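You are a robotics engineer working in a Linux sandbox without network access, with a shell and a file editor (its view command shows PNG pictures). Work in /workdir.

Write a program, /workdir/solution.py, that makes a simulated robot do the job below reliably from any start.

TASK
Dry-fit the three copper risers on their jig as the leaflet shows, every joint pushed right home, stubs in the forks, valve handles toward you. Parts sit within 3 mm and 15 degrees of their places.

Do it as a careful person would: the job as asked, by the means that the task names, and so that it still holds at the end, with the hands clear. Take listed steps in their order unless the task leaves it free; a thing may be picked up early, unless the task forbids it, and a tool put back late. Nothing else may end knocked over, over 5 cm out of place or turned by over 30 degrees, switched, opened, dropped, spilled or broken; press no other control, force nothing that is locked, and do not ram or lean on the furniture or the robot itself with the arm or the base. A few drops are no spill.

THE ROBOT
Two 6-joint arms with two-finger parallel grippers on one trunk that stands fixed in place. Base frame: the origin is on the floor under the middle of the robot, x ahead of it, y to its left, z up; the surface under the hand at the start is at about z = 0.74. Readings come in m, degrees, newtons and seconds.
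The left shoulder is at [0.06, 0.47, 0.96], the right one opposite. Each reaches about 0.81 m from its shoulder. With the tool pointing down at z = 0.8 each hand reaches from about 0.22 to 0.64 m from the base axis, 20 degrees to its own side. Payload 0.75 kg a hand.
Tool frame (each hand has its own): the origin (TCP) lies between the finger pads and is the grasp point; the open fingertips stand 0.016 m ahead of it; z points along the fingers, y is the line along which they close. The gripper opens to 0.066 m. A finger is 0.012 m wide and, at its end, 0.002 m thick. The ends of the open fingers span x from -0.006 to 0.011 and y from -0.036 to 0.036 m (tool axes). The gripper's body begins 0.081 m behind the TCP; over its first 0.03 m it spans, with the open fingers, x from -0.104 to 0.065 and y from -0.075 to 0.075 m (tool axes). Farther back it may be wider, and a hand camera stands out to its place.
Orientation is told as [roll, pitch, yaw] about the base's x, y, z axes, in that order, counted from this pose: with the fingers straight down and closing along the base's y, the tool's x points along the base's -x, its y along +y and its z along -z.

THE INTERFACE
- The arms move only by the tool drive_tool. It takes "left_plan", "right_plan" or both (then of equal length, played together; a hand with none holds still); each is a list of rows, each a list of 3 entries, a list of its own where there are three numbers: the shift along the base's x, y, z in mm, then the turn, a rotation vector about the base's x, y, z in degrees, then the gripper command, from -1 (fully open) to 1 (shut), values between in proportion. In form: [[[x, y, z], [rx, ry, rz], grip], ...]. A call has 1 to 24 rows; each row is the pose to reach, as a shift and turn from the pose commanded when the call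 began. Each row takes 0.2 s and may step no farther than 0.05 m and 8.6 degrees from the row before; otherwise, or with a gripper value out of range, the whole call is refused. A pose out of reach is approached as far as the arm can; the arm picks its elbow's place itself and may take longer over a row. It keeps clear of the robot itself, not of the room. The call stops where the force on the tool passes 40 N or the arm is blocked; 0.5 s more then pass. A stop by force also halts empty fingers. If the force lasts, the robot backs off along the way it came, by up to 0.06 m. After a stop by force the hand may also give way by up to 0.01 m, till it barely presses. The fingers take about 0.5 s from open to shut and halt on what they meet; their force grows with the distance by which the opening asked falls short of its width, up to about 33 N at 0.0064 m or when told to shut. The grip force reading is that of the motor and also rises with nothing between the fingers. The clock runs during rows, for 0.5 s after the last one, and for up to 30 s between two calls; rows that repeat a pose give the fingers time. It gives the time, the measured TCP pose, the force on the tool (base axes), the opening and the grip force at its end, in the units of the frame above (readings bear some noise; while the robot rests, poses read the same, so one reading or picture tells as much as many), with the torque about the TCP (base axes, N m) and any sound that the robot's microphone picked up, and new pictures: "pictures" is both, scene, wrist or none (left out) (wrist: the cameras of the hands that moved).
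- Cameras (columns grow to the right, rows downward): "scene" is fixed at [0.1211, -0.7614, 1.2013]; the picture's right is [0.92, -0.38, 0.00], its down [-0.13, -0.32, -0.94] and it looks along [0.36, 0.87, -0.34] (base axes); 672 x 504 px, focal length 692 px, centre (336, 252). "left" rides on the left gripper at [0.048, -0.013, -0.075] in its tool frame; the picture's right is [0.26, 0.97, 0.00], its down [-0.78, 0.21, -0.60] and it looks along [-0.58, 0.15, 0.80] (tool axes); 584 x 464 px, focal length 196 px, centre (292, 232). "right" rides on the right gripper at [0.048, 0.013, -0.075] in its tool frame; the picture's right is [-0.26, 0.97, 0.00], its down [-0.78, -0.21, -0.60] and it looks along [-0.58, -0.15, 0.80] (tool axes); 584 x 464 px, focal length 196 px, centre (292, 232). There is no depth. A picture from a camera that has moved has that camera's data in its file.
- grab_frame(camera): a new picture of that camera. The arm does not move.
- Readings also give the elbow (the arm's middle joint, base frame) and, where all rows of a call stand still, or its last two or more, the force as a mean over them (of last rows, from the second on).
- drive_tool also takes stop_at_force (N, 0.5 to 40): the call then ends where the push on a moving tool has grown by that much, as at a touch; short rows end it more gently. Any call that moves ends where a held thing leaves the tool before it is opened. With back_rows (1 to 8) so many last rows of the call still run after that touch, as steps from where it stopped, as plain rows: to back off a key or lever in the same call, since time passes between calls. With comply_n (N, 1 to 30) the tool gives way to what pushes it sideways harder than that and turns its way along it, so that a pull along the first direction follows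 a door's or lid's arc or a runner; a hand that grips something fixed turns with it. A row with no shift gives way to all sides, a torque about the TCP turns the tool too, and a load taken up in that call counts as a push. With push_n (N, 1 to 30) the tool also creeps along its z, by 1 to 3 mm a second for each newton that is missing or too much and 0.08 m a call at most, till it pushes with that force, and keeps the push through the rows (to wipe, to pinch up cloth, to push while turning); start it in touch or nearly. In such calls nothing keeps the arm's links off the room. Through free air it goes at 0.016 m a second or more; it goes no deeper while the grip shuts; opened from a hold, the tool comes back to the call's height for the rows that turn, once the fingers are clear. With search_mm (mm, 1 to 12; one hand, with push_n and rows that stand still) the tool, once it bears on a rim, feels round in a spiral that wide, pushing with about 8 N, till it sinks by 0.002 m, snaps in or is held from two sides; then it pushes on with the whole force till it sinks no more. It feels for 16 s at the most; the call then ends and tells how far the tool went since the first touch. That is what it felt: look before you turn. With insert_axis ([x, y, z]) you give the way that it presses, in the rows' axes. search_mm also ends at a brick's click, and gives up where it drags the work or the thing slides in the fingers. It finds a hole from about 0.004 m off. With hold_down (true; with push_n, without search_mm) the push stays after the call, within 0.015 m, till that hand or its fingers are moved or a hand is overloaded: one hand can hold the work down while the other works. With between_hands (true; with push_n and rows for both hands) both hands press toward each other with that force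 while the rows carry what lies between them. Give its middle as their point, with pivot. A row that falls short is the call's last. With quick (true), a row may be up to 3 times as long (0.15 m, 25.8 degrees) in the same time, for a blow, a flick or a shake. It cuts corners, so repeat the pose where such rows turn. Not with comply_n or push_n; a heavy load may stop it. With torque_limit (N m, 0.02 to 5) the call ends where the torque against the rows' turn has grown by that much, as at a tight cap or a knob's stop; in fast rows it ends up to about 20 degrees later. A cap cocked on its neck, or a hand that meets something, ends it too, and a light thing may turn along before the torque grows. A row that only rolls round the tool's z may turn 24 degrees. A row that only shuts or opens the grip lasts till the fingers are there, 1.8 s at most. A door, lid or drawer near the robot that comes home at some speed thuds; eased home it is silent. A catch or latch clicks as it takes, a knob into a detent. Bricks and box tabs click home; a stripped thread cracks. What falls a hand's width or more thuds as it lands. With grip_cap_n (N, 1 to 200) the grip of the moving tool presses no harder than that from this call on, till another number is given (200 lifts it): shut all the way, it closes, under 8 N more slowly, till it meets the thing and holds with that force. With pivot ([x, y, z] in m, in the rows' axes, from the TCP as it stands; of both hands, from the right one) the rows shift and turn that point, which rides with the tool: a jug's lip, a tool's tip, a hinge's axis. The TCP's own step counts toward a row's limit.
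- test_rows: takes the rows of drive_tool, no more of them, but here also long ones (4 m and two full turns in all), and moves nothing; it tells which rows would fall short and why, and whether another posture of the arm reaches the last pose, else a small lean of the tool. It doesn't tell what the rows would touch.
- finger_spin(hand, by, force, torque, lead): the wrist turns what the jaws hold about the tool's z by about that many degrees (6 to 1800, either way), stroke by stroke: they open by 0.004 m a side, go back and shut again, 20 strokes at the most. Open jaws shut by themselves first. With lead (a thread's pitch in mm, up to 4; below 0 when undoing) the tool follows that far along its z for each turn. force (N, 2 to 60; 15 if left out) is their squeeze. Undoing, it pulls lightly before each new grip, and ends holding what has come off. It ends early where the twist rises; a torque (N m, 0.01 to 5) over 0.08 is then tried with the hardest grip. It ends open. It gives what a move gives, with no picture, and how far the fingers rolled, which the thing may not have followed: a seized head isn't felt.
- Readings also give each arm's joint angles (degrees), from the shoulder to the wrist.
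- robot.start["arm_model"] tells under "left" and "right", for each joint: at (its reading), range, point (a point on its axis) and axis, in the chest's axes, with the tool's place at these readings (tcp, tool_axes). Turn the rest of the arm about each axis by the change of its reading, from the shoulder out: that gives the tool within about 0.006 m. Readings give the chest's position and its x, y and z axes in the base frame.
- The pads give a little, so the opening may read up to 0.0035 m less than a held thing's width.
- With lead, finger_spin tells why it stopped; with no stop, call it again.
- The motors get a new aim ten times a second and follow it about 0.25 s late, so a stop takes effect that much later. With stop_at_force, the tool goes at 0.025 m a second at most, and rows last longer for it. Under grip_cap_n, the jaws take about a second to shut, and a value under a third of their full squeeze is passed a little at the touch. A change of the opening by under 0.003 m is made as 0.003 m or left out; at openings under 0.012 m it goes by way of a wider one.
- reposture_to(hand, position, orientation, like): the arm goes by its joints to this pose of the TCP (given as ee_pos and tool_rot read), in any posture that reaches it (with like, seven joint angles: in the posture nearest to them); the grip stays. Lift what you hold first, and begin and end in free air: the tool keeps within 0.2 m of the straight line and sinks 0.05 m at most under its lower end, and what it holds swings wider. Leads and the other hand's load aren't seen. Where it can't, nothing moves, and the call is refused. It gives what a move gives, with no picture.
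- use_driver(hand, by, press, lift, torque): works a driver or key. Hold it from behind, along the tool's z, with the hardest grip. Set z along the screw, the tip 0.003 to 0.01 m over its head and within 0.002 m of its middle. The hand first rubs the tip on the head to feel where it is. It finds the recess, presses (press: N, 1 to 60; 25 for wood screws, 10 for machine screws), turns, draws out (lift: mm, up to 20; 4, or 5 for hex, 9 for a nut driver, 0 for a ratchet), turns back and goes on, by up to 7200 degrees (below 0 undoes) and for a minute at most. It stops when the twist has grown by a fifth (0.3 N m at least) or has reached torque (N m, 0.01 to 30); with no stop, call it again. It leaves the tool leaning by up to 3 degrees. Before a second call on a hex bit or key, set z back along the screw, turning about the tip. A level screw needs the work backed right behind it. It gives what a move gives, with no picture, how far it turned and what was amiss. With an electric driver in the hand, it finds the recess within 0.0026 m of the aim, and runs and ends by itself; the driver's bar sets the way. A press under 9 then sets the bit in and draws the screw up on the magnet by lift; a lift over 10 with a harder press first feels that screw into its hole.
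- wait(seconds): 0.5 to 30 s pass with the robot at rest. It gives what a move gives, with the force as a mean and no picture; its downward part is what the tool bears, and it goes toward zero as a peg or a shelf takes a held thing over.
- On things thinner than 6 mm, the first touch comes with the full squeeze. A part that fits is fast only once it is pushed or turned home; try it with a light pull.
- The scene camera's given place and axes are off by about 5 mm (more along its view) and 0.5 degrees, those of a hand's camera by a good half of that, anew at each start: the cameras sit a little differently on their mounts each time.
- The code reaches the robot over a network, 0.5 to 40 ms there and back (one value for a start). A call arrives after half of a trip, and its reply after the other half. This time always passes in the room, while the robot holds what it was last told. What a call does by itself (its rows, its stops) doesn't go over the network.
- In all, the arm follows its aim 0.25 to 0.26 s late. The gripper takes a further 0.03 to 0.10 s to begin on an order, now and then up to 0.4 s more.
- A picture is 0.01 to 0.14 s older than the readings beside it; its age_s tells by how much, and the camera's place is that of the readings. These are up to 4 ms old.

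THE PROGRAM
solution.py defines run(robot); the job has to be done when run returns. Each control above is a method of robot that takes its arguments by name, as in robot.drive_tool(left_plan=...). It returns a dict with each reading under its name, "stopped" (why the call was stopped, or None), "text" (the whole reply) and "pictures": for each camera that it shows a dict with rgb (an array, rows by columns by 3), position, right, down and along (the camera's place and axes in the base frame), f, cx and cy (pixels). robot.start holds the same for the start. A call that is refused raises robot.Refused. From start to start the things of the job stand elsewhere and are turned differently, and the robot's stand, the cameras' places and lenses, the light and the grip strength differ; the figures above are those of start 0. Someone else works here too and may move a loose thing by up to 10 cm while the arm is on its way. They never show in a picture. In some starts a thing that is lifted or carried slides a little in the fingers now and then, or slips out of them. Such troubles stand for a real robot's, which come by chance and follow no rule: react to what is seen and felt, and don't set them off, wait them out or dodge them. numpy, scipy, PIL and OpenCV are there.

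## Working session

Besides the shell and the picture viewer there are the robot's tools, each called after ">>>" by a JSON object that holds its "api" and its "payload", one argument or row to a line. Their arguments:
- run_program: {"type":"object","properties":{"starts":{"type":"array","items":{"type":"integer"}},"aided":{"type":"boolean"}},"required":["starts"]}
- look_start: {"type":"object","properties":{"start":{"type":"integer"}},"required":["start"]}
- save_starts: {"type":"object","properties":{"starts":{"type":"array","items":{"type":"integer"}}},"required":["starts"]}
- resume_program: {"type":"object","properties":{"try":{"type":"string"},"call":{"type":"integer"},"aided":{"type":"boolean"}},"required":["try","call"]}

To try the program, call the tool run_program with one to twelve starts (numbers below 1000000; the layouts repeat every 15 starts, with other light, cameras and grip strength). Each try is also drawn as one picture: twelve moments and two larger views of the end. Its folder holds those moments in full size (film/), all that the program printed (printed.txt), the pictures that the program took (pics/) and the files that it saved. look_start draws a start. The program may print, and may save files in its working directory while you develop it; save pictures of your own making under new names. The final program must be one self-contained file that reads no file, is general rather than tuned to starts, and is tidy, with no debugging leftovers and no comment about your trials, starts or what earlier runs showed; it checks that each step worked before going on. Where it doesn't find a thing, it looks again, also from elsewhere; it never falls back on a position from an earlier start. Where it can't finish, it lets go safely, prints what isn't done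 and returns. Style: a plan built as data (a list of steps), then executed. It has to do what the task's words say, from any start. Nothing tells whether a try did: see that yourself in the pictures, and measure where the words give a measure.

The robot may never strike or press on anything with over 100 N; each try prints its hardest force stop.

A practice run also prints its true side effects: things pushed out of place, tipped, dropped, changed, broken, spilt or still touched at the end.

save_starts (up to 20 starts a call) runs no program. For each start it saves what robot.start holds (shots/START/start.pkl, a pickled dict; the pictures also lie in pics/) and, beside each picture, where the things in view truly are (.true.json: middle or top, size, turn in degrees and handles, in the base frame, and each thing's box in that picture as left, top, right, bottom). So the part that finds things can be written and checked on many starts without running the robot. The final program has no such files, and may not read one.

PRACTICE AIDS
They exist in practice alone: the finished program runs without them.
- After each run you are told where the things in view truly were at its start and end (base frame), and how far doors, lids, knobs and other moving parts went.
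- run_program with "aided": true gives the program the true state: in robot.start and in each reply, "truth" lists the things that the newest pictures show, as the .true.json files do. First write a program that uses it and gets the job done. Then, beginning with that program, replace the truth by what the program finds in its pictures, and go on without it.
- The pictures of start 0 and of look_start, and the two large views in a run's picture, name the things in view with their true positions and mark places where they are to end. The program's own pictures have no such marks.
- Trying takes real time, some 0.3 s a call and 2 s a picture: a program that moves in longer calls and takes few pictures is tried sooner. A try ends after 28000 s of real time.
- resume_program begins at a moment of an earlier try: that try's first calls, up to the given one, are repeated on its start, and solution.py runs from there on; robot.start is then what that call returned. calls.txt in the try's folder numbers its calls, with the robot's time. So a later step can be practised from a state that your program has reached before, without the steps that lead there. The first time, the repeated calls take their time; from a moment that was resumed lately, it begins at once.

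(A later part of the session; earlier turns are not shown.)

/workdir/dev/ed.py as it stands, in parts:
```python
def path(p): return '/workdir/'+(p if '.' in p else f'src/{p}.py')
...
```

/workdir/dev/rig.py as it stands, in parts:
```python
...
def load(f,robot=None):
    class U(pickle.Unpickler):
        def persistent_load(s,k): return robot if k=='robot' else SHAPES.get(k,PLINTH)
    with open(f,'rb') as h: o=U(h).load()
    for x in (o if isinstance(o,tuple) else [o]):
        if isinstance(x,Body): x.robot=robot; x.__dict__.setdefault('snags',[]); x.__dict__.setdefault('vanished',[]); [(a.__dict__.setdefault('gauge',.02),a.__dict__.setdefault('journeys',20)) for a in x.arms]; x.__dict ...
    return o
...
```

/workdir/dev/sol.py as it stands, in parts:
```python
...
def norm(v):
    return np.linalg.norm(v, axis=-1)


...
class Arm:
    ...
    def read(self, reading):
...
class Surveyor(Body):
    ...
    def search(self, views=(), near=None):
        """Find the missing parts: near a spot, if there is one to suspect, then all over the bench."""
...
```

```bash
cd /workdir && sed -n 1,34p runs/050_start79/exp.txt | cut -c1-330; grep "search done" runs/050_start79/exp.txt | tail -1;  cat src/f_plan.py
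```

```text
[71 243s] search done, missing [] ['long[672, -166, 745]', 'cap[495, -81, 745]', 'cap[425, 17, 745]', 'long[468, -183, 745]', 'long[416, -107, 745]', 'cap[322, 133, 744]', 'elbo[471, 3, 744]', 'tee[367, -203, 745]', 'tee[380, 173, 745]', 'arre[415, 292, 777]', 'medi[562, 176, 774]', 'shor[547, 278, 759]', 'blue[421, 95, 761]', '
[71 243s] == survey jig [604.37   4.27 754.28] missing [] clock 174 cpu 17 mem 499
[71 258s] take long tube@[66, -170] R c12.9 hold[0, 0, 33] d12 az22/t25/r89 > az-80/t0/r-0
[74 271s]   sight True 0.86 [ 0.2 -0.9 -1.1] [0. 0. 0.] [ 671.8 -166.6  743.8] long(662,-170,748 t90 y22)
[80 286s]   width 0.0146
[86 307s]   set down
[86 313s] take long tube@[-260, -20] R c6.6 hold[0, 0, 61] d12 az100/t30/r-180 > az57/t60/r1
[89 324s]   sight True 0.80 [ 0.1  0.8 -0.6] [-0. -0.  0.] [345.  -16.4 744.3] long(337,-19,748 t90 y-170)
[93 333s]   width 0.0146
[94 337s]    !! ['stopped in row 10 (right hand): the held thing left the tool; the commanded pose is now the measured one']
[94 337s] RECOVER stopped in row 10 (right hand): the held thing left the tool; the commanded pose is now the measured one ['work', 'tow', 'bring', 'go', 'move', 'play']
[108 384s] search done, missing [] ['long[468, -183, 745]', 'long[416, -107, 745]', 'cap[322, 133, 744]', 'elbo[471, 3, 744]', 'tee[367, -203, 745]', 'tee[380, 173, 745]', 'arre[415, 292, 777]', 'medi[562, 176, 774]', 'shor[547, 278, 759]', 'blue[421, 95, 761]', 'red [660, -29, 761]', 'shor[441, 355, 759]', 'medi[466, 176, 774]'
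[108 384s] == recovered, missing [] clock 280 cpu 37 mem 499
[108 392s] take long tube@[-189, -110] R c9.3 hold[0, 0, 47] d12 az99/t39/r-0 > az51/t50/r-179
[111 403s]   sight True 0.59 [-0.   2.1 -1.3] [ 0.  0. -0.] [ 416.2 -104.6  743.7] long(407,-109,748 t90 y9)
[118 419s]   width 0.0146
[121 438s]   watch d186 axis64 own74
[123 440s]   meas [ 0.5  0.7 31.1] tilt 1 0.71 0.80 bias [-0.6  0.7 -1. ] slip [ 1.7 -0.2 -0.6] [-0. -0.  0.] red [-0.0 -0.5 -0.1|-0 -1 -0] long(649,-23,855 t179 y55) red (651,-33,765 t0 y15)
[127 450s]      hover [16.6  1. ]
[129 452s]   meas [-0.9 -2.3 16. ] tilt 2 0.72 0.79 bias [-1.   0.2 -1.2] slip [ 0.3  0.5 -1.5] [-1. -2.  0.] red [-0.1 -0.2 0.3|-1 -1 -0] long(647,-24,840 t179 y56) red (651,-33,765 t0 y15)
[130 454s]      hover [17.4  0.9]
[132 456s]   meas [-0.8  1.5 18. ] tilt 1 0.71 0.78 bias [-0.8  0.7 -1. ] slip [ 1.6 -0.5 -0.5] [-0. -0.  1.] red [0.0 -0.3 -0.1|0 -1 0] long(648,-22,842 t179 y56) red (651,-33,765 t0 y15)
[133 459s]      hover [17.7  0.3]
[134 462s]      push to 8.2 0.5N -> 5.8 aside 1.4 [-8.5, -5.4, 2.0]
[136 464s]   meas [-0.2  2.2  5. ] tilt 1 0.69 0.79 bias [-0.7  0.7 -1. ] slip [ 1.8 -1.1  0.2] [ 0. -0.  1.] red [-0.4 -1.2 -0.0|2 -2 1] long(647,-24,830 t180 y56) red (650,-34,765 t2 y15)
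[137 469s]      push to 1.0 2N -> -0.1 aside 0.8 [-5.1, -3.8, 3.5]
[138 471s]      push to -0.5 5N -> -0.1 aside 1.3 [-6.7, -2.4, 8.9]
[141 482s]      lay [0.8 0.5 1. ]
[143 484s]   meas [0.  0.4 0.9] tilt 0 0.71 0.79 bias [-0.8  0.6 -1.1] slip [ 1.5 -0.8 -0.2] [ 0. -1.  1.] red [0.6 -0.6 0.4|-1 -0 -1] long(649,-23,826 t180 y56) red (652,-34,765 t0 y14)
[148 515s] RECOVER a red valve is not where it was []
[155 535s]   set down
[165 563s] search done, missing [] ['long[468, -183, 745]', 'long[375, -86, 745]', 'cap[322, 133, 744]', 'elbo[471, 3, 744]', 'tee[367, -203, 745]', 'tee[380, 173, 745]', 'arre[415, 292, 777]', 'medi[562, 176, 774]', 'shor[547, 278, 759]', 'blue[421, 95, 761]', 'shor[441, 355, 759]', 'medi[466, 176, 774]', 'medi[514, 222, 774]',
[165 563s] == recovered, missing [] clock 414 cpu 51 mem 499
[165 612s] take medium tube@[-137, 172] L c14.3 hold[0, 0, 59] d12 az-0/t40/r179 > az-60/t40/r180
[698 2229s] search done, missing [] ['cap[322, 133, 744]', 'arre[415, 292, 777]', 'shor[547, 278, 759]', 'blue[421, 95, 761]', 'shor[441, 355, 759]', 'arre[520, 136, 777]', 'cap[335, 4, 745]', 'cap[516, -111, 744]', 'red [666, -187, 760]', 'long[518, -49, 744]']


# ---------------------------------------------------------------- planning

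BERTHS = (28 * MM, 15 * MM, 15 * MM, 8 * MM)
GAPE, ROOM = 11 * MM, 2.5 * MM
BACK_OFF = 40 * MM
CLEARING, DETOUR = 9, 4


def route(arm, goal, things, berth):
    """Postures that lead to the goal and give the things a berth, found on a random road map; or None."""
    ends = np.array([arm.q, goal])
    tips, opening = arm.pose(ends)[:, :3, 3], max(arm.width, 0)
    at_ends = arm.movers(ends, opening)
    touched = [thing for thing in things if clearance(at_ends, [thing], MM).min() < 0]
    groups = [[thing for thing in things if thing not in touched]] + [[thing] for thing in touched]
    leeways = [clearance(at_ends, group, berth) - 1.5 * MM for group in groups]

    def sound(q):
        """Near the ends the berth narrows to what it is there."""
        movers, gain = arm.movers(q, opening), 0.15 * norm(arm.pose(q)[:, None, :3, 3] - tips)
        return np.all([clearance(movers, group, berth) >= (leeway + gain).min(1).clip(max=berth - 2 * MM)
                       for group, leeway in zip(groups, leeways)], axis=0)

    def between(a, b):
        travel = norm(np.diff(arm.pose(np.linspace(a, b, 6))[:, :3, 3], axis=0)).sum() + 0.12 * np.abs(b - a)[3:].max()
        return np.linspace(a, b, int(travel / (9 * MM)) + 2)[1:]

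    @cache
    def is_open(*edge):
        return sound(between(*nodes[list(edge)])).all()

    nodes = ends
    if is_open(0, 1):
        return between(*ends)
    share = np.clip(RNG.uniform(-0.4, 1.4, (300, 1)), 0, 1)
    share = np.clip(share + RNG.normal(size=(300, 6)) * share * (1 - share), 0, 1)
    T = arm.pose(ends[0] + share * (ends[1] - ends[0]))
    up, back, inward = RNG.uniform(-0.3, 1, (3, 300, 1)).clip(0) ** 2 * np.array([0.24, 0.14, 0.18])[:, None, None]
    nodes = arm.solve(shift(up * Z - back * T[:, :3, 2] + inward * unit(arm.shoulder - T[:, :3, 3]) * (1, 1, 0)) @ T)
    nodes = np.vstack([nodes[np.isfinite(strain(nodes)) & (up + back + inward > 15 * MM)[:, 0]], PARK])
    nodes = np.vstack([ends, nodes[sound(nodes)]])
    lengths = norm((nodes[:, None] - nodes) * (0.5, 0.5, 0.35, 0.15, 0.2, 0.1)) ** 2 + 0.08 ** 2
    for _ in range(120):
        previous, path = dijkstra(lengths, indices=1, return_predecessors=True)[1], [0]
        if previous[0] < 0:
            break
        while path[-1] != 1:
            path.append(previous[path[-1]])
        shut = [edge for edge in zip(path, path[1:]) if not is_open(*edge)]
        for a, b in shut:
            lengths[a, b] = lengths[b, a] = 0
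            lengths[[a, b]] *= 1.1
        if not shut:
            legs = []
            while len(path) > 1:
                far = next(i for i in range(len(path) - 1, 0, -1) if is_open(path[0], path[i]))
                legs.append(between(nodes[path[0]], nodes[path[far]]))
                path = path[far:]
            return np.vstack(legs)
    return None


class Station:
    """Where a part is taken or left: the poses it may have there, each at a cost, and the shifts of its way in and out.

    `fixed` things must not be touched; `movable` ones can be cleared away first, at a price.
    `snags` are arms and tool frames that have led to trouble.
    `care` prices a graze, and a stretched arm, which is less exact.
    `dip` lets the lower finger of a hand that leans sideways reach the bench before the jaws are shut.
    """

    def __init__(self, kind, poses, way, bench, fixed, movable, snags, costs=0.0, care=0, dip=0):
        self.kind, self.poses, self.way, self.bench, self.fixed, self.movable = kind, poses, way, bench, fixed, movable
        self.snags, self.costs, self.care, self.dip, self.tables = snags, costs + np.zeros(len(poses)), care, dip, {}

    def tools(self, grasps, poses):
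        """Tool frames and the jaws' openings, for pairs of grasp and pose numbers."""
        return self.poses[poses] @ self.kind.grasps.tool[grasps], self.kind.grasps.width[grasps] + GAPE

    def stops(self, grasps, poses):
        """The same on the whole way in and out."""
        T, openings = self.tools(grasps, poses)
        frames = [T @ shift(-back * BACK_OFF * Z) for back in (0, 0.4, 1)] + [shift(offset) @ T for offset in self.way]
        return np.vstack(frames), np.concatenate([openings] * 3 + [openings - GAPE] * len(self.way))

    @cached_property
    def pairs(self):
        """The pairs of grasp and pose that keep the hand off the bench, their tool frames and their costs."""
        upward = self.kind.grasps.tool[:, :3, 2] @ self.poses[:, 2, :3].T
        grasps, poses = np.nonzero(upward < 0.35)
        T, openings = self.tools(grasps, poses)
        height = lowest(inv(self.bench) @ T, openings)
        keep = height > -self.dip * np.abs(T[:, 2, 1])
        costs = self.costs[poses] + 2 * np.clip(1 - height / (4 * MM), 0, None) ** 2
        return grasps[keep], poses[keep], T[keep], costs[keep]

    def table(self, arm):
        """Cost of each grasp at each pose, by reach alone at first, and which have been checked for room."""
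        if arm not in self.tables:
            grasps, poses, T, costs = self.pairs
            for tool in (tool for owner, tool in self.snags if owner is arm):
                costs = costs + 4 * np.exp(-(((T - tool)[:, :3] / (0.7, 0.7, 0.7, 40 * MM)) ** 2).sum((1, 2)))
            near = norm(T[:, :3, 3] - HAND * T[:, :3, 2] - arm.shoulder) < UPPER + FORE
            cost = np.full((len(self.kind.grasps), len(self.poses)), np.inf)
            q = arm.solve(T[near])
            cost[grasps[near], poses[near]] = costs[near] + strain(q) + self.care * (25 * DEG / (q[:, 2] - CRANK)) ** 2
            self.tables[arm] = cost, np.zeros(cost.shape, bool)
        return self.tables[arm]

    def check(self, arm, grasps):
        """Add the cost of the way and of tight room to the best poses of some grasps."""
        cost, checked = self.table(arm)
        grasps, poses = np.repeat(grasps, min(3, len(self.poses))), np.argsort(cost[grasps], 1, "stable")[:, :3].ravel()
        fresh = ~checked[grasps, poses] & np.isfinite(cost[grasps, poses])
        grasps, poses = grasps[fresh], poses[fresh]
        if fresh.any():
            T, openings = self.stops(grasps, poses)
            q = arm.solve(T)
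            strains, movers = strain(q).reshape(-1, len(grasps)), arm.movers(np.nan_to_num(q), openings, False)
            cost[grasps, poses] += strains.max(0) - strains[0] + 6 * np.clip(np.nan_to_num(
                np.ptp(q.reshape(-1, len(grasps), 6), axis=0).max(1)) - 35 * DEG, 0, None)
            for things, least, price in ((self.fixed, -2 * MM, np.inf), (self.movable, ROOM, CLEARING)):
                room = clearance(movers, things, 7 * MM).reshape(-1, len(grasps)).min(0)
                tight = 5 * (1 - room / (7 * MM)) ** 3 + 2 * self.care * (room < 0)
                cost[grasps, poses] += np.where(room > least, tight, price)
            checked[grasps, poses] = True


class Visit:
    """A hand's call at a station: the part's pose, the tool's frame, the jaws' opening, its sweep and what lies in it."""

    def __init__(self, station, arm, grasp, pose):
        pair = np.array([grasp]), np.array([pose])
        (self.tool,), (self.opening,) = station.tools(*pair)
        T, openings = station.stops(*pair)
        movers = arm.movers(arm.solve(T), openings, False)
        self.pose, self.way = station.poses[pose], station.way
        self.sweep = np.vstack([placed(frames[:, None], shape.bunches.mean(1)).reshape(-1, 3) for shape, frames in movers])
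        self.blockers = [thing for thing in station.movable if clearance(movers, [thing], 2 * ROOM).min() <= ROOM]


Move = namedtuple("Move", "cost arm grasp visits")


def bound(arms, stations, merit):
    return min((merit + sum(station.table(arm)[0].min(1) for station in stations)).min() for arm in arms)


def choose_grasp(arms, stations, merit, limit=np.inf):
    """The cheapest arm and grasp that serve all the stations, if cheaper than the limit."""
    best = None
    for arm in sorted(arms, key=lambda arm: bound([arm], stations, merit)):
        tables = [station.table(arm) for station in stations]
        while True:
            total = merit + sum(cost.min(1) for cost, _ in tables)
            order = np.argsort(total)[:min(16, (total < limit).sum())]
            if not len(order):
                break
            grasp = order[0]
            poses = [cost[grasp].argmin() for cost, _ in tables]
            unchecked = [station for station, (_, checked), pose in zip(stations, tables, poses) if not checked[grasp, pose]]
            if not unchecked:
                visits = [Visit(station, arm, grasp, pose) for station, pose in zip(stations, poses)]
                limit, best = total[grasp], Move(total[grasp], arm, grasp, visits)
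                break
            unchecked[0].check(arm, order)
    return best


def viewpoints(arm, probes, things, screens, taste, distances, count=50000):
    """Postures from which the camera sees the probes well, the best first. `taste` prices the directions toward the eye."""
    spot, lens = probes.mean(0), twisted(arm.lens, arm.mount)
    way, far = unit(RNG.normal(size=(count, 3))), np.exp(RNG.uniform(*np.log(distances), count))
    eyes = spot + way * far[:, None]
    R = leaning(*RNG.uniform((-180, 0, -180), (180, 105, 180), (count, 3)).T * DEG)
    sight = lens[:3, :3] @ unit(np.c_[RNG.uniform(-0.8, 0.8, count), RNG.uniform(-0.8, 0.2, count), np.ones(count)]).T
    R = swing((R @ sight.T[..., None])[..., 0], -way) @ R
    T = frame(R, eyes - R @ lens[:3, 3])
    q = arm.solve(T)
    cost = strain(q) + taste(way) + (far / distances[0]) ** 2 + 0.15 * norm(np.nan_to_num(q) - arm.q)
    order, found = np.argsort(cost)[:np.isfinite(cost).sum()], []
    for batch in np.array_split(order[:1500], 10) + np.array_split(order[1500::5], 10):
        if not len(batch) or len(found) > 3 and cost[batch[0]] > min(found)[0]:
            break
        room = clearance(arm.movers(q[batch], arm.width), things, 25 * MM)
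        batch, room = batch[room > 10 * MM], room[room > 10 * MM]
        local = placed(inv(T[batch])[:, None], probes)
        unseen = (hidden(probes + 0 * local, eyes[batch, None], screens)
                  | hidden(local, lens[:3, 3], fingers(arm.width), 3 * MM)
                  | (np.abs(project(lens, 1, local)) > (1.3, 1.05)).any(-1))
        found += zip(cost[batch] + 8 * unseen.mean(1) + (1 - room / (25 * MM)) ** 2, batch)
    return [q[i] for _, i in sorted(found)[:4]]
```

View /workdir/runs/050_start79/film.png

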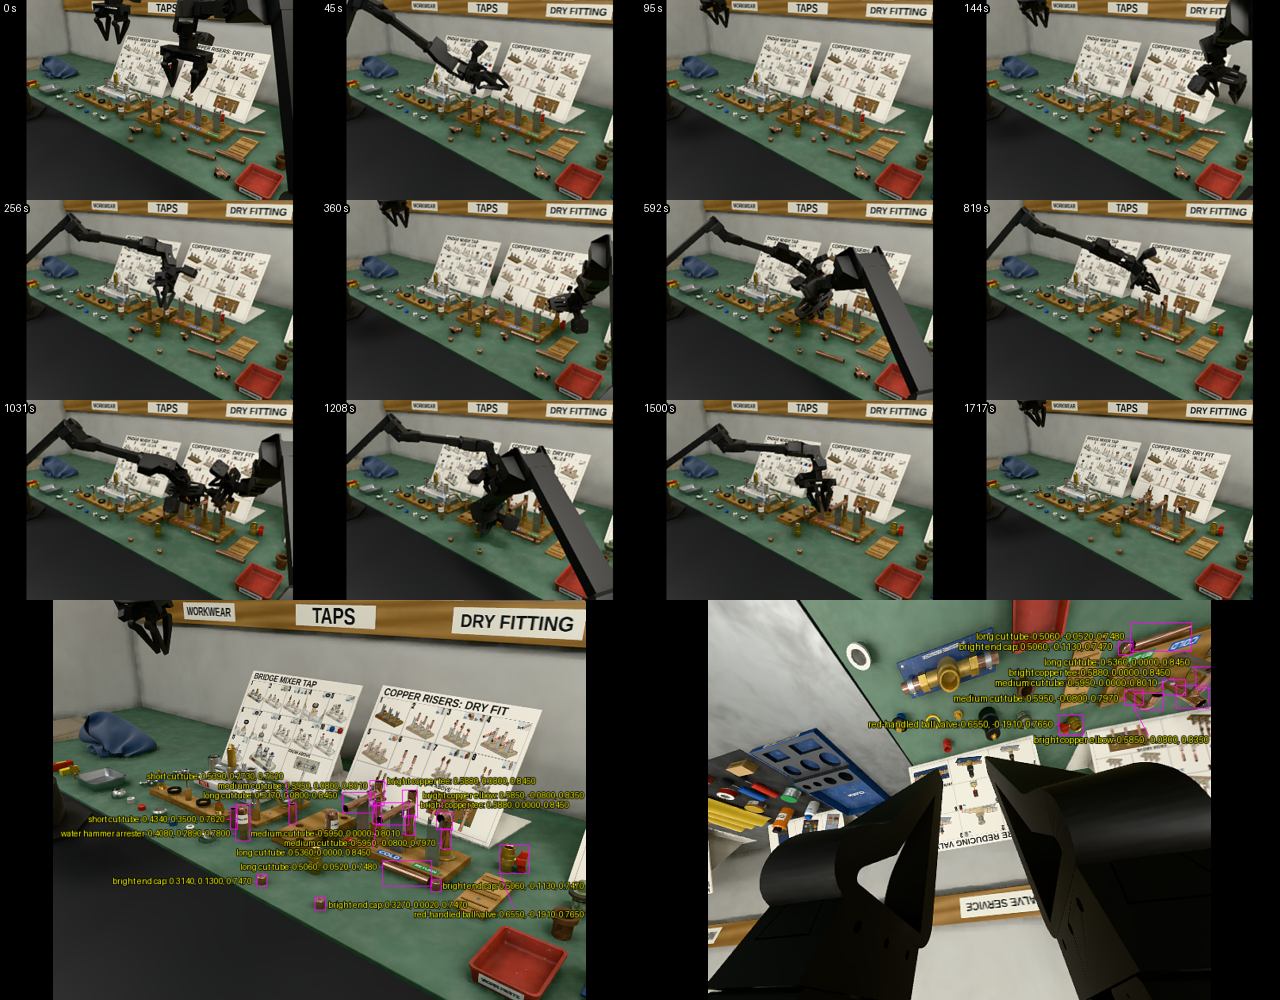

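```bash
cd /workdir && cat > tmp/drops.py <<'E'
import pickle,sys,glob,os,re,numpy as np
for d in sorted(glob.glob('runs/0[345]*_*')):
    if not os.path.exists(d+'/log.pkl') or not os.path.exists(d+'/exp.txt'): continue
    E=open(d+'/exp.txt').read()
    if 'left the tool' not in E and 'slipped' not in E: continue
    try: L=pickle.load(open(d+'/log.pkl','rb'))
    except Exception as e: continue
    m=re.search(r'survey jig \[ *([-\d.]+) +([-\d.]+)',E)
    if not m: continue
    j=np.array([round((float(m[1])-545)/50)*50+545,round(float(m[2])/50)*50,740])
    for i,(n,k,r) in enumerate(L):
        if n=='drive_tool' and 'left the tool' in (r.get('stopped') or ''):
            side='left' if 'left' in r['stopped'].split('(')[1][:6] else 'right'
            if not L[i-1][2].get('truth'): continue
            A={ (q):t for q,t in enumerate(L[i-1][2]['truth'])}; B=L[min(i+3,len(L)-1)][2].get('truth',[])
            p0=np.array(L[i-1][2].get(side+'_ee_pos',[0,0,0])); p=np.array(r[side+'_ee_pos'])*1e3-j
            a=[t for t in A.values() if not any(t['name']==u['name'] and np.linalg.norm(np.subtract(t['centre'],u['centre']))<.002 for u in B)]
            b=[t for t in B if not any(t['name']==u['name'] and np.linalg.norm(np.subtract(t['centre'],u['centre']))<.002 for u in A.values())]
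            f=lambda t:f"{t['name'][:12]}{(np.array(t['centre'])*1e3-j).round().astype(int).tolist()}t{t['tilt']}y{t['yaw']:.0f}"
            w=next((x[2][side+'_width'] for x in L[i-1::-1] if side+'_width' in x[2]),0)
            print(d[5:],i+1,r['stopped'][8:24],'w',w,r[side+'_width'],'tcp',p.round().astype(int).tolist(),'rot',r[side+'_tool_rot'],'\n     ',[f(t) for t in a],'->',[f(t) for t in b])
E
OMP_NUM_THREADS=1 python3 tmp/drops.py 2>&1 | cut -c1-260
```

```text
040_start13 369 in row 5 (right  w 0.0146 0.0 tcp [-89, -39, 146] rot [-15.8, 2.2, 146.2] 
      ['medium cut t[-2, -3, 66]t7y100', 'bright coppe[-9, -8, 114]t172y93', 'long cut tub[-61, -11, 121]t97y107'] -> ['medium cut t[-3, -5, 68]t12y99', 'bright coppe[-15, -15, 110]t167y103', 'long cut tub[-66, -26, 101]t79y89']
044_start39 104 in row 1 (right  w 0.0151 0.0 tcp [-147, 167, 110] rot [1.9, 51.2, -117.3] 
      ['medium cut t[-138, 171, 53]t0y90'] -> ['medium cut t[-130, 190, 42]t43y91']
045_start50 481 in row 6 (right  w 0.0165 0.0 tcp [43, -192, 42] rot [-0.3, -38.9, 33.0] 
      ['long cut tub[20, -226, 8]t90y-30'] -> ['long cut tub[74, -255, 8]t90y-17']
045_start54 494 in row 7 (right  w 0.0146 0.0 tcp [-33, -226, 69] rot [1.9, 8.9, -91.7] 
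      ['long cut tub[-32, -197, 14]t90y179'] -> ['long cut tub[-27, -200, 14]t90y176']
048_start64 558 in row 7 (left h w 0.0152 0.0 tcp [-222, -54, 83] rot [-6.0, -47.9, -17.3] 
      ['bright coppe[-247, -69, 25]t0y-90'] -> ['bright coppe[-222, -34, 9]t90y-166']
048_start65 374 in row 8 (right  w 0.0162 0.0 tcp [-244, -223, 118] rot [2.6, -9.1, 65.8] 
      ['bright end c[-222, -236, 7]t0y-78', 'long cut tub[-119, -192, 14]t90y-179'] -> ['bright end c[-190, -252, 7]t0y-60', 'long cut tub[-286, -57, -732]t90y-48']
048_start69 527 in row 18 (right w 0.0145 0.0 tcp [-6, -164, 143] rot [1.9, -19.8, 23.1] 
      ['long cut tub[45, -220, 53]t90y169'] -> ['long cut tub[93, -170, 8]t90y109']
048_start69 676 in row 7 (right  w 0.0145 0.0 tcp [-148, -105, 65] rot [1.4, -22.4, -14.9] 
      ['long cut tub[-135, -114, 8]t90y-105'] -> ['long cut tub[-136, -118, 8]t90y-103']
048_start69 785 in row 5 (left h w 0.0165 0.0 tcp [-122, 77, 113] rot [20.0, 39.4, -165.9] 
      ['bright coppe[-7, 80, 105]t179y90', 'long cut tub[-59, 80, 105]t91y-90', 'bright end c[-118, 81, 103]t91y94'] -> ['bright coppe[-10, 80, 108]t176y90', 'long cut tub[-62, 80, 104]t95y-83', 'bright end c[-59, 75, 27]t90y96']
050_start79 94 in row 10 (right w 0.0146 0.0 tcp [-164, -8, 134] rot [37.5, 9.5, -16.8] 
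      ['long cut tub[-257, -18, 55]t90y-170', 'bright end c[-110, -85, 7]t0y32', 'bright end c[-179, 14, 7]t0y6'] -> ['long cut tub[-89, -52, 8]t90y1', 'bright end c[-89, -113, 7]t0y-1', 'bright end c[-268, 2, 7]t0y-130']
050_start80 213 in row 8 (left h w 0.0148 0.0 tcp [-248, -98, 84] rot [-1.3, -57.7, -32.7] 
      ['bright coppe[-269, -110, 25]t180y68'] -> ['bright coppe[-273, -127, -731]t90y-43']
050_start80 280 in row 9 (left h w 0.0167 0.0 tcp [-242, 78, 54] rot [2.4, -35.8, 37.0] 
      ['bright coppe[-223, 78, 9]t90y-139'] -> ['bright coppe[-248, 63, 9]t90y34']
050_start84 900 in row 2 (right  w 0.0328 0.0255 tcp [-179, -202, 41] rot [-7.0, -74.7, -70.6] 
      ['red-handled [-174, -205, 24]t9y176'] -> ['red-handled [-172, -206, 24]t9y168']
```

```bash
cd /workdir && cat src/e_survey.py; cat src/a_base.py | sed -n 1,167p
```

```text
# ---------------------------------------------------------------- calibrating the arms

def match_features(views):
    """Features seen twice: the numbers of the two views, and the rays in their cameras' axes."""
    sift, found = cv2.SIFT_create(2500, contrastThreshold=0.02, enable_precise_upscale=True), []
    for view in views:
        grey = cv2.cvtColor(view.rgb, cv2.COLOR_RGB2GRAY)
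        dark = cv2.morphologyEx((grey < 0.45 * np.median(grey)).astype(np.uint8), cv2.MORPH_OPEN, np.ones((9, 9)))
        keys, marks = sift.detectAndCompute(grey, 1 - cv2.dilate(dark, np.ones((11, 11))))
        rays = np.c_[(np.array([key.pt for key in keys]) - view.centre) / view.focus, np.ones(len(keys))]
        found.append((unit(rays), np.sqrt(marks / marks.sum(1, keepdims=True))))
    pairs, rays = [], []
    for (a, (rays_a, marks_a)), (b, (rays_b, marks_b)) in itertools.combinations(enumerate(found), 2):
        alike, rows = marks_a @ marks_b.T, np.arange(len(marks_a))
        best = alike.argmax(1)
        first, mutual = alike[rows, best], alike.argmax(0)[best] == rows
        alike[rows, best] = 0
        sure = mutual & (1 - first < 0.5 * (1 - alike.max(1)))
        pairs.append(np.tile((a, b), (sure.sum(), 1)))
        rays.append(np.stack([rays_a[sure], rays_b[best[sure]]], 1))
    return np.vstack(pairs), np.vstack(rays)


def calibrate(arms, views):
    """Find the joints' offsets and the cameras' mounts that make matching rays meet. Gives the points where they do."""
    pairs, rays = match_features(views)
    scale = np.tile([2 * DEG] * 6 + [3 * MM] * 3 + [0.3 * DEG] * 3, 2)

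    def cast(state):
        for arm, values in zip(arms, (state * scale).reshape(2, 12)):
            arm.offset, arm.mount = values[:6], values[6:]
        for view in views:
            view.T = view.arm.camera(view.counted + view.arm.offset)
        T = np.array([view.T for view in views])[pairs]
        return T[..., :3, 3], np.einsum("nkij,nkj->nki", T[..., :3, :3], rays)

    def misses(state):
        eyes, ways = cast(state)
        normals = np.cross(unit(eyes[:, 1] - eyes[:, 0])[:, None], ways)
        return (normals[:, 0] * ways[:, 1]).sum(1) / norm(norm(normals))

    state, crowd = np.zeros(24), np.bincount(pairs @ (len(views), 1))[pairs @ (len(views), 1)]
    for blur in np.geomspace(3 * DEG, 0.1 * DEG, 14):
        miss = misses(state)
        J = np.stack([(misses(state + 1e-3 * e) - miss) / 1e-3 for e in np.eye(24)], 1)
        weighted = J.T / ((blur ** 2 + miss ** 2) ** 2 / blur ** 2 * (1 + crowd / 30))
        state -= np.linalg.solve(weighted @ J + np.eye(24), weighted @ miss + state)
    sound = np.abs(misses(state)) < 0.15 * DEG
    if sound.sum() < 500:
        raise Trouble("too few features match between the pictures")
    eyes, ways = (a[sound] for a in cast(state))
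    normal = np.cross(ways[:, 0], ways[:, 1])
    far = (np.cross(eyes[:, 1] - eyes[:, 0], ways[:, 1]) * normal).sum(1) / (normal * normal).sum(1)
    return (eyes[:, 0] + far[:, None] * ways[:, 0])[(norm(normal) > 0.2) & (far > 0.05)]


# ---------------------------------------------------------------- finding the furniture

def find_jig(views):
    """The jig's frame: first by its red, blue and green labels, then by its outline."""
    chart, size = shift((0.3, -0.4, BENCH_HEIGHT + BOARD * MM)), (200, 320)
    x, y, yaw = grid(np.arange(size[0]), np.arange(size[1]), np.arange(-20, 21, 4) * DEG)
    seen, score = sum(view.from_above(view.unscreened, chart, size) for view in views), 1
    for riser, tone, sign, least in (("hot", 1, 1, 0.8), ("cold", 2, -1, 0.25), ("return", 1, -1, 0.5)):
        share = sum(view.from_above((sign * view.tones[..., tone] > least) * view.unscreened, chart, size) for view in views)
        share = cv2.blur(share / (seen + 2), (19, 5)) - cv2.blur(share / (seen + 2), (31, 17))
        label = np.c_[y, x] + (turn(2, yaw) @ (-68, RISERS[riser], 0))[:, 1::-1] * MM / CELL
        score = score * sample(share, label).clip(0)
    best = score.argmax()
    jig = Thing("jig", JIG, chart @ frame(turn(2, yaw[best]), (x[best] * CELL, y[best] * CELL, 0)))
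    for doubt in (4, 2):
        share = fit(views, [jig], {jig: spread(np.eye(3), doubt, doubt / 8 * np.array([1, 1, 3]))}, shaky=(0.3, 0.08))[jig]
    if share < 0.4:
        raise Trouble("the jig is not to be seen")
    return jig.T


def wedge(foot, ys):
    """The room taken by a leaflet that leans back from a line on the bench."""
    return Hull([(foot + x, y, z) for x, z in ((0, -BOARD), (300, -BOARD), (300, 270), (166, 270)) for y in ys], False)


NEIGHBOURS += [Shape(wedge(102, (314, 800))), Shape(wedge(73, (-800, -280)))]
LEAFLET = Shape(wedge(-2, (-228, 228)))


def find_leaflet(points, jig):
    """The frame of the leaflet's foot, from the printed features behind the jig."""
    points = apply(inv(jig), points)
    points = points[(points[:, 0] > 0.04) & (np.abs(points[:, 1]) < 0.28) & (np.abs(points[:, 2] - 0.12) < 0.12)]
    points = points[::len(points) // 800 + 1]
    yaw, foot = grid(np.arange(-25, 25, 0.5) * DEG, np.arange(0.02, 0.3, 2 * MM))
    ahead = np.c_[np.cos(yaw), np.sin(yaw)] @ points[:, :2].T - (points[:, 2] + BOARD * MM) * np.tan(30 * DEG)
    near = np.abs(ahead - foot[:, None]) < 4 * MM
    best = near.sum(1).argmax()
    middle = np.percentile(points[near[best]] @ turn(2, yaw[best])[:, 1], (2, 98)).mean()
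    return jig @ frame(turn(2, yaw[best])) @ shift((foot[best], middle, 0))


# ---------------------------------------------------------------- finding the parts

SIZE, LAYER, LAYERS = (204, 284), 6 * MM, 17


def opaque(things):
    """The things whose shapes are true enough to tell what they hide."""
    return [thing for thing in things if thing.shape in (JIG, RACK, FLANGE, *KINDS.values())]


def on_bench(part, mm):
    """The spread of a part that rests on the bench. A standing valve may have tipped onto its handle."""
    if "valve" in part.name and part.T[2, 2] > 0.9:
        return spread(part.T[:3, :3], (mm, mm, 0.8), (1, 6, 6), -11 * MM * part.T[:3, 0])
    spin = 0.1 if part.shape.spins_freely(part.T) else 6
    return spread(np.eye(3), (mm, mm, 0.8), (0.5, 0.5, spin), part.middle - part.T[:3, 3])


class Chart:
    """How solid the space over the bench is: what shows as mat or wood from most sides is empty."""

    def __init__(self, views, jig):
        self.views, self.holes, self.T = views, jig @ RACK_HOLES, jig @ shift(np.array([-308, -320, -BOARD]) * MM)
        woods = [Thing("", Shape(shape.solids[0]), jig) for shape in (CRADLE, JIG, RACK)]
        tops = [wood.shape.solids[0].corners[:, 2].max() + BOARD * MM for wood in woods]
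        empty, seen = np.zeros((2, LAYERS, *SIZE), np.float32)
        for view in views:
            masks, redness = [view.covered([wood]) for wood in woods], view.tones[..., 1] * view.unscreened
            mat = view.like_most(redness < -0.15, 0.12, 0.27)
            wood = view.like_most((redness > 0.15) & np.any(masks, 0), 0.06, 0.15)
            grounds = list(itertools.accumulate([mat] + [wood * mask for mask in masks], np.maximum))
            telling = view.unscreened * (1 - view.covered([Thing("", PLATES, jig)]))
            for k, z in enumerate((np.arange(LAYERS) + 0.6) * LAYER):
                empty[k] += view.from_above(grounds[np.searchsorted(tops, z)] * telling, self.T @ shift(z * Z), SIZE)
                seen[k] += view.from_above(telling, self.T @ shift(z * Z), SIZE)
        self.solid = np.pad((np.exp(-5 * empty / (seen + 1)) - 0.4) * (seen > 1.5), ((0, 5), (0, 0), (0, 0)))
        self.floor = np.zeros(SIZE)
        for wood, top in zip(woods, tops):
            self.floor[self.cells(wood, 0)[1:]] = top

    def cells(self, thing, margin):
        """The cells within a margin of a thing."""
        corners = apply(inv(self.T) @ thing.T, np.vstack([s.corners for s in thing.shape.solids])) / (CELL, CELL, LAYER)
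        x, y, k = grid(*[np.arange(max(int(low) - 2, 0), min(int(high) + 3, size))
                         for low, high, size in zip(corners.min(0), corners.max(0), (*SIZE, LAYERS))])
        inside = thing.shape.distance(apply(inv(thing.T) @ self.T, np.c_[x, y, k + 0.6] * (CELL, CELL, LAYER))) < margin
        return k[inside], x[inside], y[inside]

    def lacks(self, part):
        values = self.solid[self.cells(part, -1.5 * MM)]
        return len(values) > 0 and values.mean() < -0.25

    def explain(self, things):
        """Leave out what is known, and list the spots where something else stands on a floor."""
        taken = np.zeros(self.solid.shape, bool)
        for thing in things:
            taken[self.cells(thing, 1.5 * MM)] = True
        self.unknown, floor = self.solid * ~taken, np.rint(self.floor / LAYER).astype(int)
        spots = np.take_along_axis(self.unknown, floor[None] + 1, 0)[0] > 0
        self.spots = np.c_[np.argwhere(spots), floor[spots]]

    def guesses(self, kind, rest, highest, count, tried):
        """The poses in which a resting part stands out best from its surroundings, with that contrast."""
        cells = np.stack(grid(np.arange(-24, 25), np.arange(-24, 25), np.arange(15)), 1)
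        points = (cells + 0.6 * Z) * (CELL, CELL, LAYER)
        outside = kind.distance(apply(inv(rest), points))
        anchor = shift(-points[(outside < 0) & (cells[:, 2] == 1)].mean(0) * (1, 1, 0))
        core, shell = (RNG.permutation(points[mask])[:150] for mask in (outside < -MM, np.abs(outside - 5 * MM) < 2 * MM))
        weights = np.float32(np.r_[np.full(len(core), 1 / len(core)), np.full(len(shell), -1 / len(shell))])
        turns = frame(turn(2, np.arange(0, 1 if kind.spins_freely(rest) else 360, 8) * DEG)) @ anchor
        spots, strides = self.spots[self.spots[:, 2] <= highest], np.array([SIZE[1], 1, SIZE[0] * SIZE[1]])
        steps = [np.rint(apply(T, np.vstack([core, shell])) / (CELL, CELL, LAYER) - 0.6 * Z).astype(int) for T in turns]
        scores = np.array([self.unknown.take((spots @ strides)[:, None] + step @ strides, mode="wrap") @ weights
                           for step in steps])
        feet = np.c_[spots[:, :2] * CELL, self.floor[spots[:, 0], spots[:, 1]]]
        poses, scores = self.T @ shift(feet) @ turns[scores.argmax(0)] @ rest, scores.max(0)
        middles = placed(poses, kind.middle)
        for middle in tried:
            scores[norm(middles - middle) < 6 * MM] = 0
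        while count and scores.max(initial=0) > 0.05:
            best, count = scores.argmax(), count - 1
            tried.append(middles[best])
            yield poses[best], scores[best]
            scores[norm(middles - middles[best]) < (15 if kind.round else 8) * MM] = 0

    def outlined(self, part, things):
        """Fit a resting part in the views that show it best. Gives the share of its outline found, less if barely seen."""
        points = apply(part.T, part.shape.skin[::len(part.shape.skin) // 12])
        shown = {view: np.mean(view.frames(points) & ~hidden(points, view.eye, view.screens[:2] + things))
                 for view in self.views}
        views = sorted(shown, key=lambda view: -shown[view] ** 2 / norm(view.eye - part.middle))[:6]
        share = fit(views, things, {part: on_bench(part, 2.5)}, shaky=(0.4, 0.1), reach=8)[part]
        return share * min(sum(shown.values()) / 1.8, 1)

    def handle_colour(self, valve):
        points = apply(valve.T, valve.shape.solids[-1].surface(4 * MM))
        colours = np.vstack([sample(view.colours, view.pixels(points))[view.frames(points)] for view in self.views])
        tones = np.log(colours) @ TONES
        return "red" if (tones[:, 1] > 0.9).sum() > (tones[:, 2] < -0.35).sum() else "blue"


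def find_parts(chart, wanted, known, anyhow):
    """Look for parts by name: in their usual rests on the bench or in their holders, or else in any rest, on the jig too."""
    guesses, found, tried, screens = [], {}, {}, opaque(known)
    for effort in (3, 4, 6, 9):
        sure = [part for part, share in found.items() if share > 0.54]
        chart.explain(known + sure)
        for name in sorted(set(wanted)):
            kind, count = KINDS[name], wanted.count(name) - sum(part.name == name for part in sure)
            poses = [(hole, 0.7) for hole in chart.holes if name == "medium tube" and effort < 5]
            for i, rest in enumerate(kind.rests if anyhow else kind.rests[:name != "medium tube"]):
                if count:
                    poses += chart.guesses(kind, rest, 4 if anyhow else 1, count + effort, tried.setdefault((name, i), []))
            for pose, contrast in poses:
                part = Thing(name, kind, pose)
                share = chart.outlined(part, screens + [other for other in found if not overlap(part, [other], 3 * MM)])
                solid = [thing for thing in known if thing.shape is not RACK or name != "medium tube"]
                if share > 0.42 + 0.08 * anyhow and not overlap(part, solid, 4 * MM):
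                    if "valve" not in name or chart.handle_colour(part) in name:
                        guesses.append((share + 0.3 * contrast, part, share))
        found = {}
        for _, part, share in sorted(guesses, key=lambda guess: -guess[0]):
            room = wanted.count(part.name) - sum(other.name == part.name for other in found)
            if room > 0 and not overlap(part, found, 3 * MM):
                found[part] = share
    return list(found)
"""Dry-fits the three copper risers on their jig.

Both hands first photograph the bench. The pictures calibrate the arms and give the places of the jig, the
leaflet and the parts. Then the steps in PLAN are done in turn: one hand brings a part to its joint, the other
hand's camera measures part and joint, and the part is eased in, pushed home and checked in new pictures.

Lengths are in metres and angles in radians, except in the tables of shapes (mm) and where a name says degrees.
"""
import itertools
from collections import Counter, namedtuple
from contextlib import suppress
from functools import cache, cached_property

import cv2
import numpy as np
from scipy.linalg import block_diag
from scipy.ndimage import uniform_filter1d
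from scipy.sparse.csgraph import dijkstra
from scipy.spatial import ConvexHull
from scipy.spatial.transform import Rotation

MM, DEG = 1e-3, np.pi / 180
X, Y, Z = np.eye(3)
RNG = np.random.default_rng(0)


class Trouble(Exception):
    """A step did not work out."""


class Missing(Trouble):
    """The map has no part of a kind that is needed."""


class NoWay(Trouble):
    """An arm finds no clear way to its goal."""


class Unjoined(Trouble):
    """A part has not entered its joint."""


class Lost(Trouble):
    """A part cannot be taken where the map has it."""

    def __init__(self, part, why="is not where it was"):
        super().__init__(f"a {part.name} {why}")
        self.part = part


# ---------------------------------------------------------------- frames

def norm(v):
    return np.linalg.norm(v, axis=-1)


def unit(v):
    return v / np.maximum(norm(v), 1e-12)[..., None]


def turn(axis, angle):
    """Rotation matrices about a coordinate axis (0, 1 or 2)."""
    c, s = np.cos(angle), np.sin(angle)
    i, j = (axis + 1) % 3, (axis + 2) % 3
    R = np.zeros(np.shape(angle) + (3, 3))
    R[..., axis, axis], R[..., i, i], R[..., j, j], R[..., j, i], R[..., i, j] = 1, c, c, s, -s
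    return R


def from_rotvec(w):
    return Rotation.from_rotvec(w).as_matrix()


def to_rotvec(R):
    return Rotation.from_matrix(R).as_rotvec()


def frame(R=np.eye(3), p=(0, 0, 0)):
    T = np.zeros(np.broadcast_shapes(np.shape(R)[:-2], np.shape(p)[:-1]) + (4, 4))
    T[..., :3, :3], T[..., :3, 3], T[..., 3, 3] = R, p, 1
    return T


def shift(p):
    return frame(p=p)


def inv(T):
    R = np.swapaxes(T[..., :3, :3], -1, -2)
    return frame(R, -(R @ T[..., :3, 3:])[..., 0])


def apply(T, points):
    return np.asarray(points) @ T[:3, :3].T + T[:3, 3]


def placed(T, points):
    """Points carried by frames, one frame to each point."""
    return (T[..., :3, :3] @ np.asarray(points)[..., None])[..., 0] + T[..., :3, 3]


def twisted(T, x):
    """T shifted by x[:3] and turned about its own origin by x[3:]."""
    return frame(from_rotvec(x[3:]) @ T[:3, :3], T[:3, 3] + x[:3])


def twist_between(A, B):
    return np.r_[B[:3, 3] - A[:3, 3], to_rotvec(B[:3, :3] @ A[:3, :3].T)]


def angle_between(a, b):
    return np.arccos(np.clip((unit(a) * unit(b)).sum(-1), -1, 1))


def swing(a, b):
    """The least rotation that takes direction a to direction b."""
    return from_rotvec(unit(np.cross(a, b)) * angle_between(a, b)[..., None])


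def grid(*axes):
    return [a.ravel() for a in np.meshgrid(*axes, indexing="ij")]


def leaning(azimuth, tilt, roll):
    """Tool axes that lean from straight down toward an azimuth. Roll 0 has the camera under the fingers."""
    return turn(2, azimuth) @ turn(1, -tilt) @ np.diag([-1.0, 1, -1]) @ turn(2, roll)


# ---------------------------------------------------------------- arm kinematics

UPPER, FORE, HAND, CRANK = np.hypot(0.3, 0.06), 0.3, 0.1997, np.arctan2(0.06, 0.3)
TOOL_AXES = turn(1, np.pi / 2)
LOWEST = np.radians([-120, -80, 20, -171, 12, -171])
HIGHEST = np.radians([120, 69.5, 165, 171, 120, 171])


def chain(shoulder, q):
    """Tool frame, and a point and the direction of each joint's axis."""
    q = np.moveaxis(q, -1, 0)
    waist = turn(2, q[0])
    elbow = shoulder + (waist @ turn(1, q[1] + CRANK))[..., 2] * UPPER
    fore = waist @ turn(1, q[1] + q[2] - np.pi / 2) @ turn(0, q[3])
    wrist = elbow + fore[..., 0] * FORE
    hand = fore @ turn(1, q[4]) @ turn(0, q[5])
    base = shoulder + 0 * elbow
    points = np.stack([base, base, elbow, wrist, wrist, wrist], -2)
    axes = np.stack([waist[..., 2], waist[..., 1], waist[..., 1], fore[..., 0], fore[..., 1], hand[..., 0]], -2)
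    return frame(hand @ TOOL_AXES, wrist + hand[..., 0] * HAND), points, axes


def inverse(shoulder, T):
    """Joint angles for tool frames, with the wrist bent the positive way; NaN out of reach."""
    w = T[..., :3, 3] - T[..., :3, 2] * HAND - shoulder
    cosine = (norm(w) ** 2 - UPPER ** 2 - FORE ** 2) / (2 * UPPER * FORE)
    bend = np.arccos(np.where(np.abs(cosine) < 1, cosine, np.nan))
    waist = np.arctan2(w[..., 1], w[..., 0])
    lift = np.arctan2(norm(w[..., :2]), w[..., 2]) - np.arctan2(FORE * np.sin(bend), UPPER + FORE * cosine)
    M = turn(1, np.pi / 2 - lift - bend) @ turn(2, -waist) @ T[..., :3, :3] @ TOOL_AXES.T
    return np.stack([waist, lift - CRANK, bend + CRANK, np.arctan2(M[..., 1, 0], -M[..., 2, 0]),
                     np.arccos(M[..., 0, 0].clip(-1, 1)), np.arctan2(M[..., 0, 1], M[..., 0, 2])], -1)


def strain(q):
    """How awkward postures are: 0 well inside the joints' ranges, infinite outside."""
    room = np.nan_to_num(np.minimum(q - LOWEST, HIGHEST - q), nan=-1) / DEG
    cost = (np.clip(1 - room / [20, 15, 30, 15, 15, 15], 0, 1) ** 2).sum(-1)
    return np.where(room.min(-1) > 0, cost, np.inf)
```

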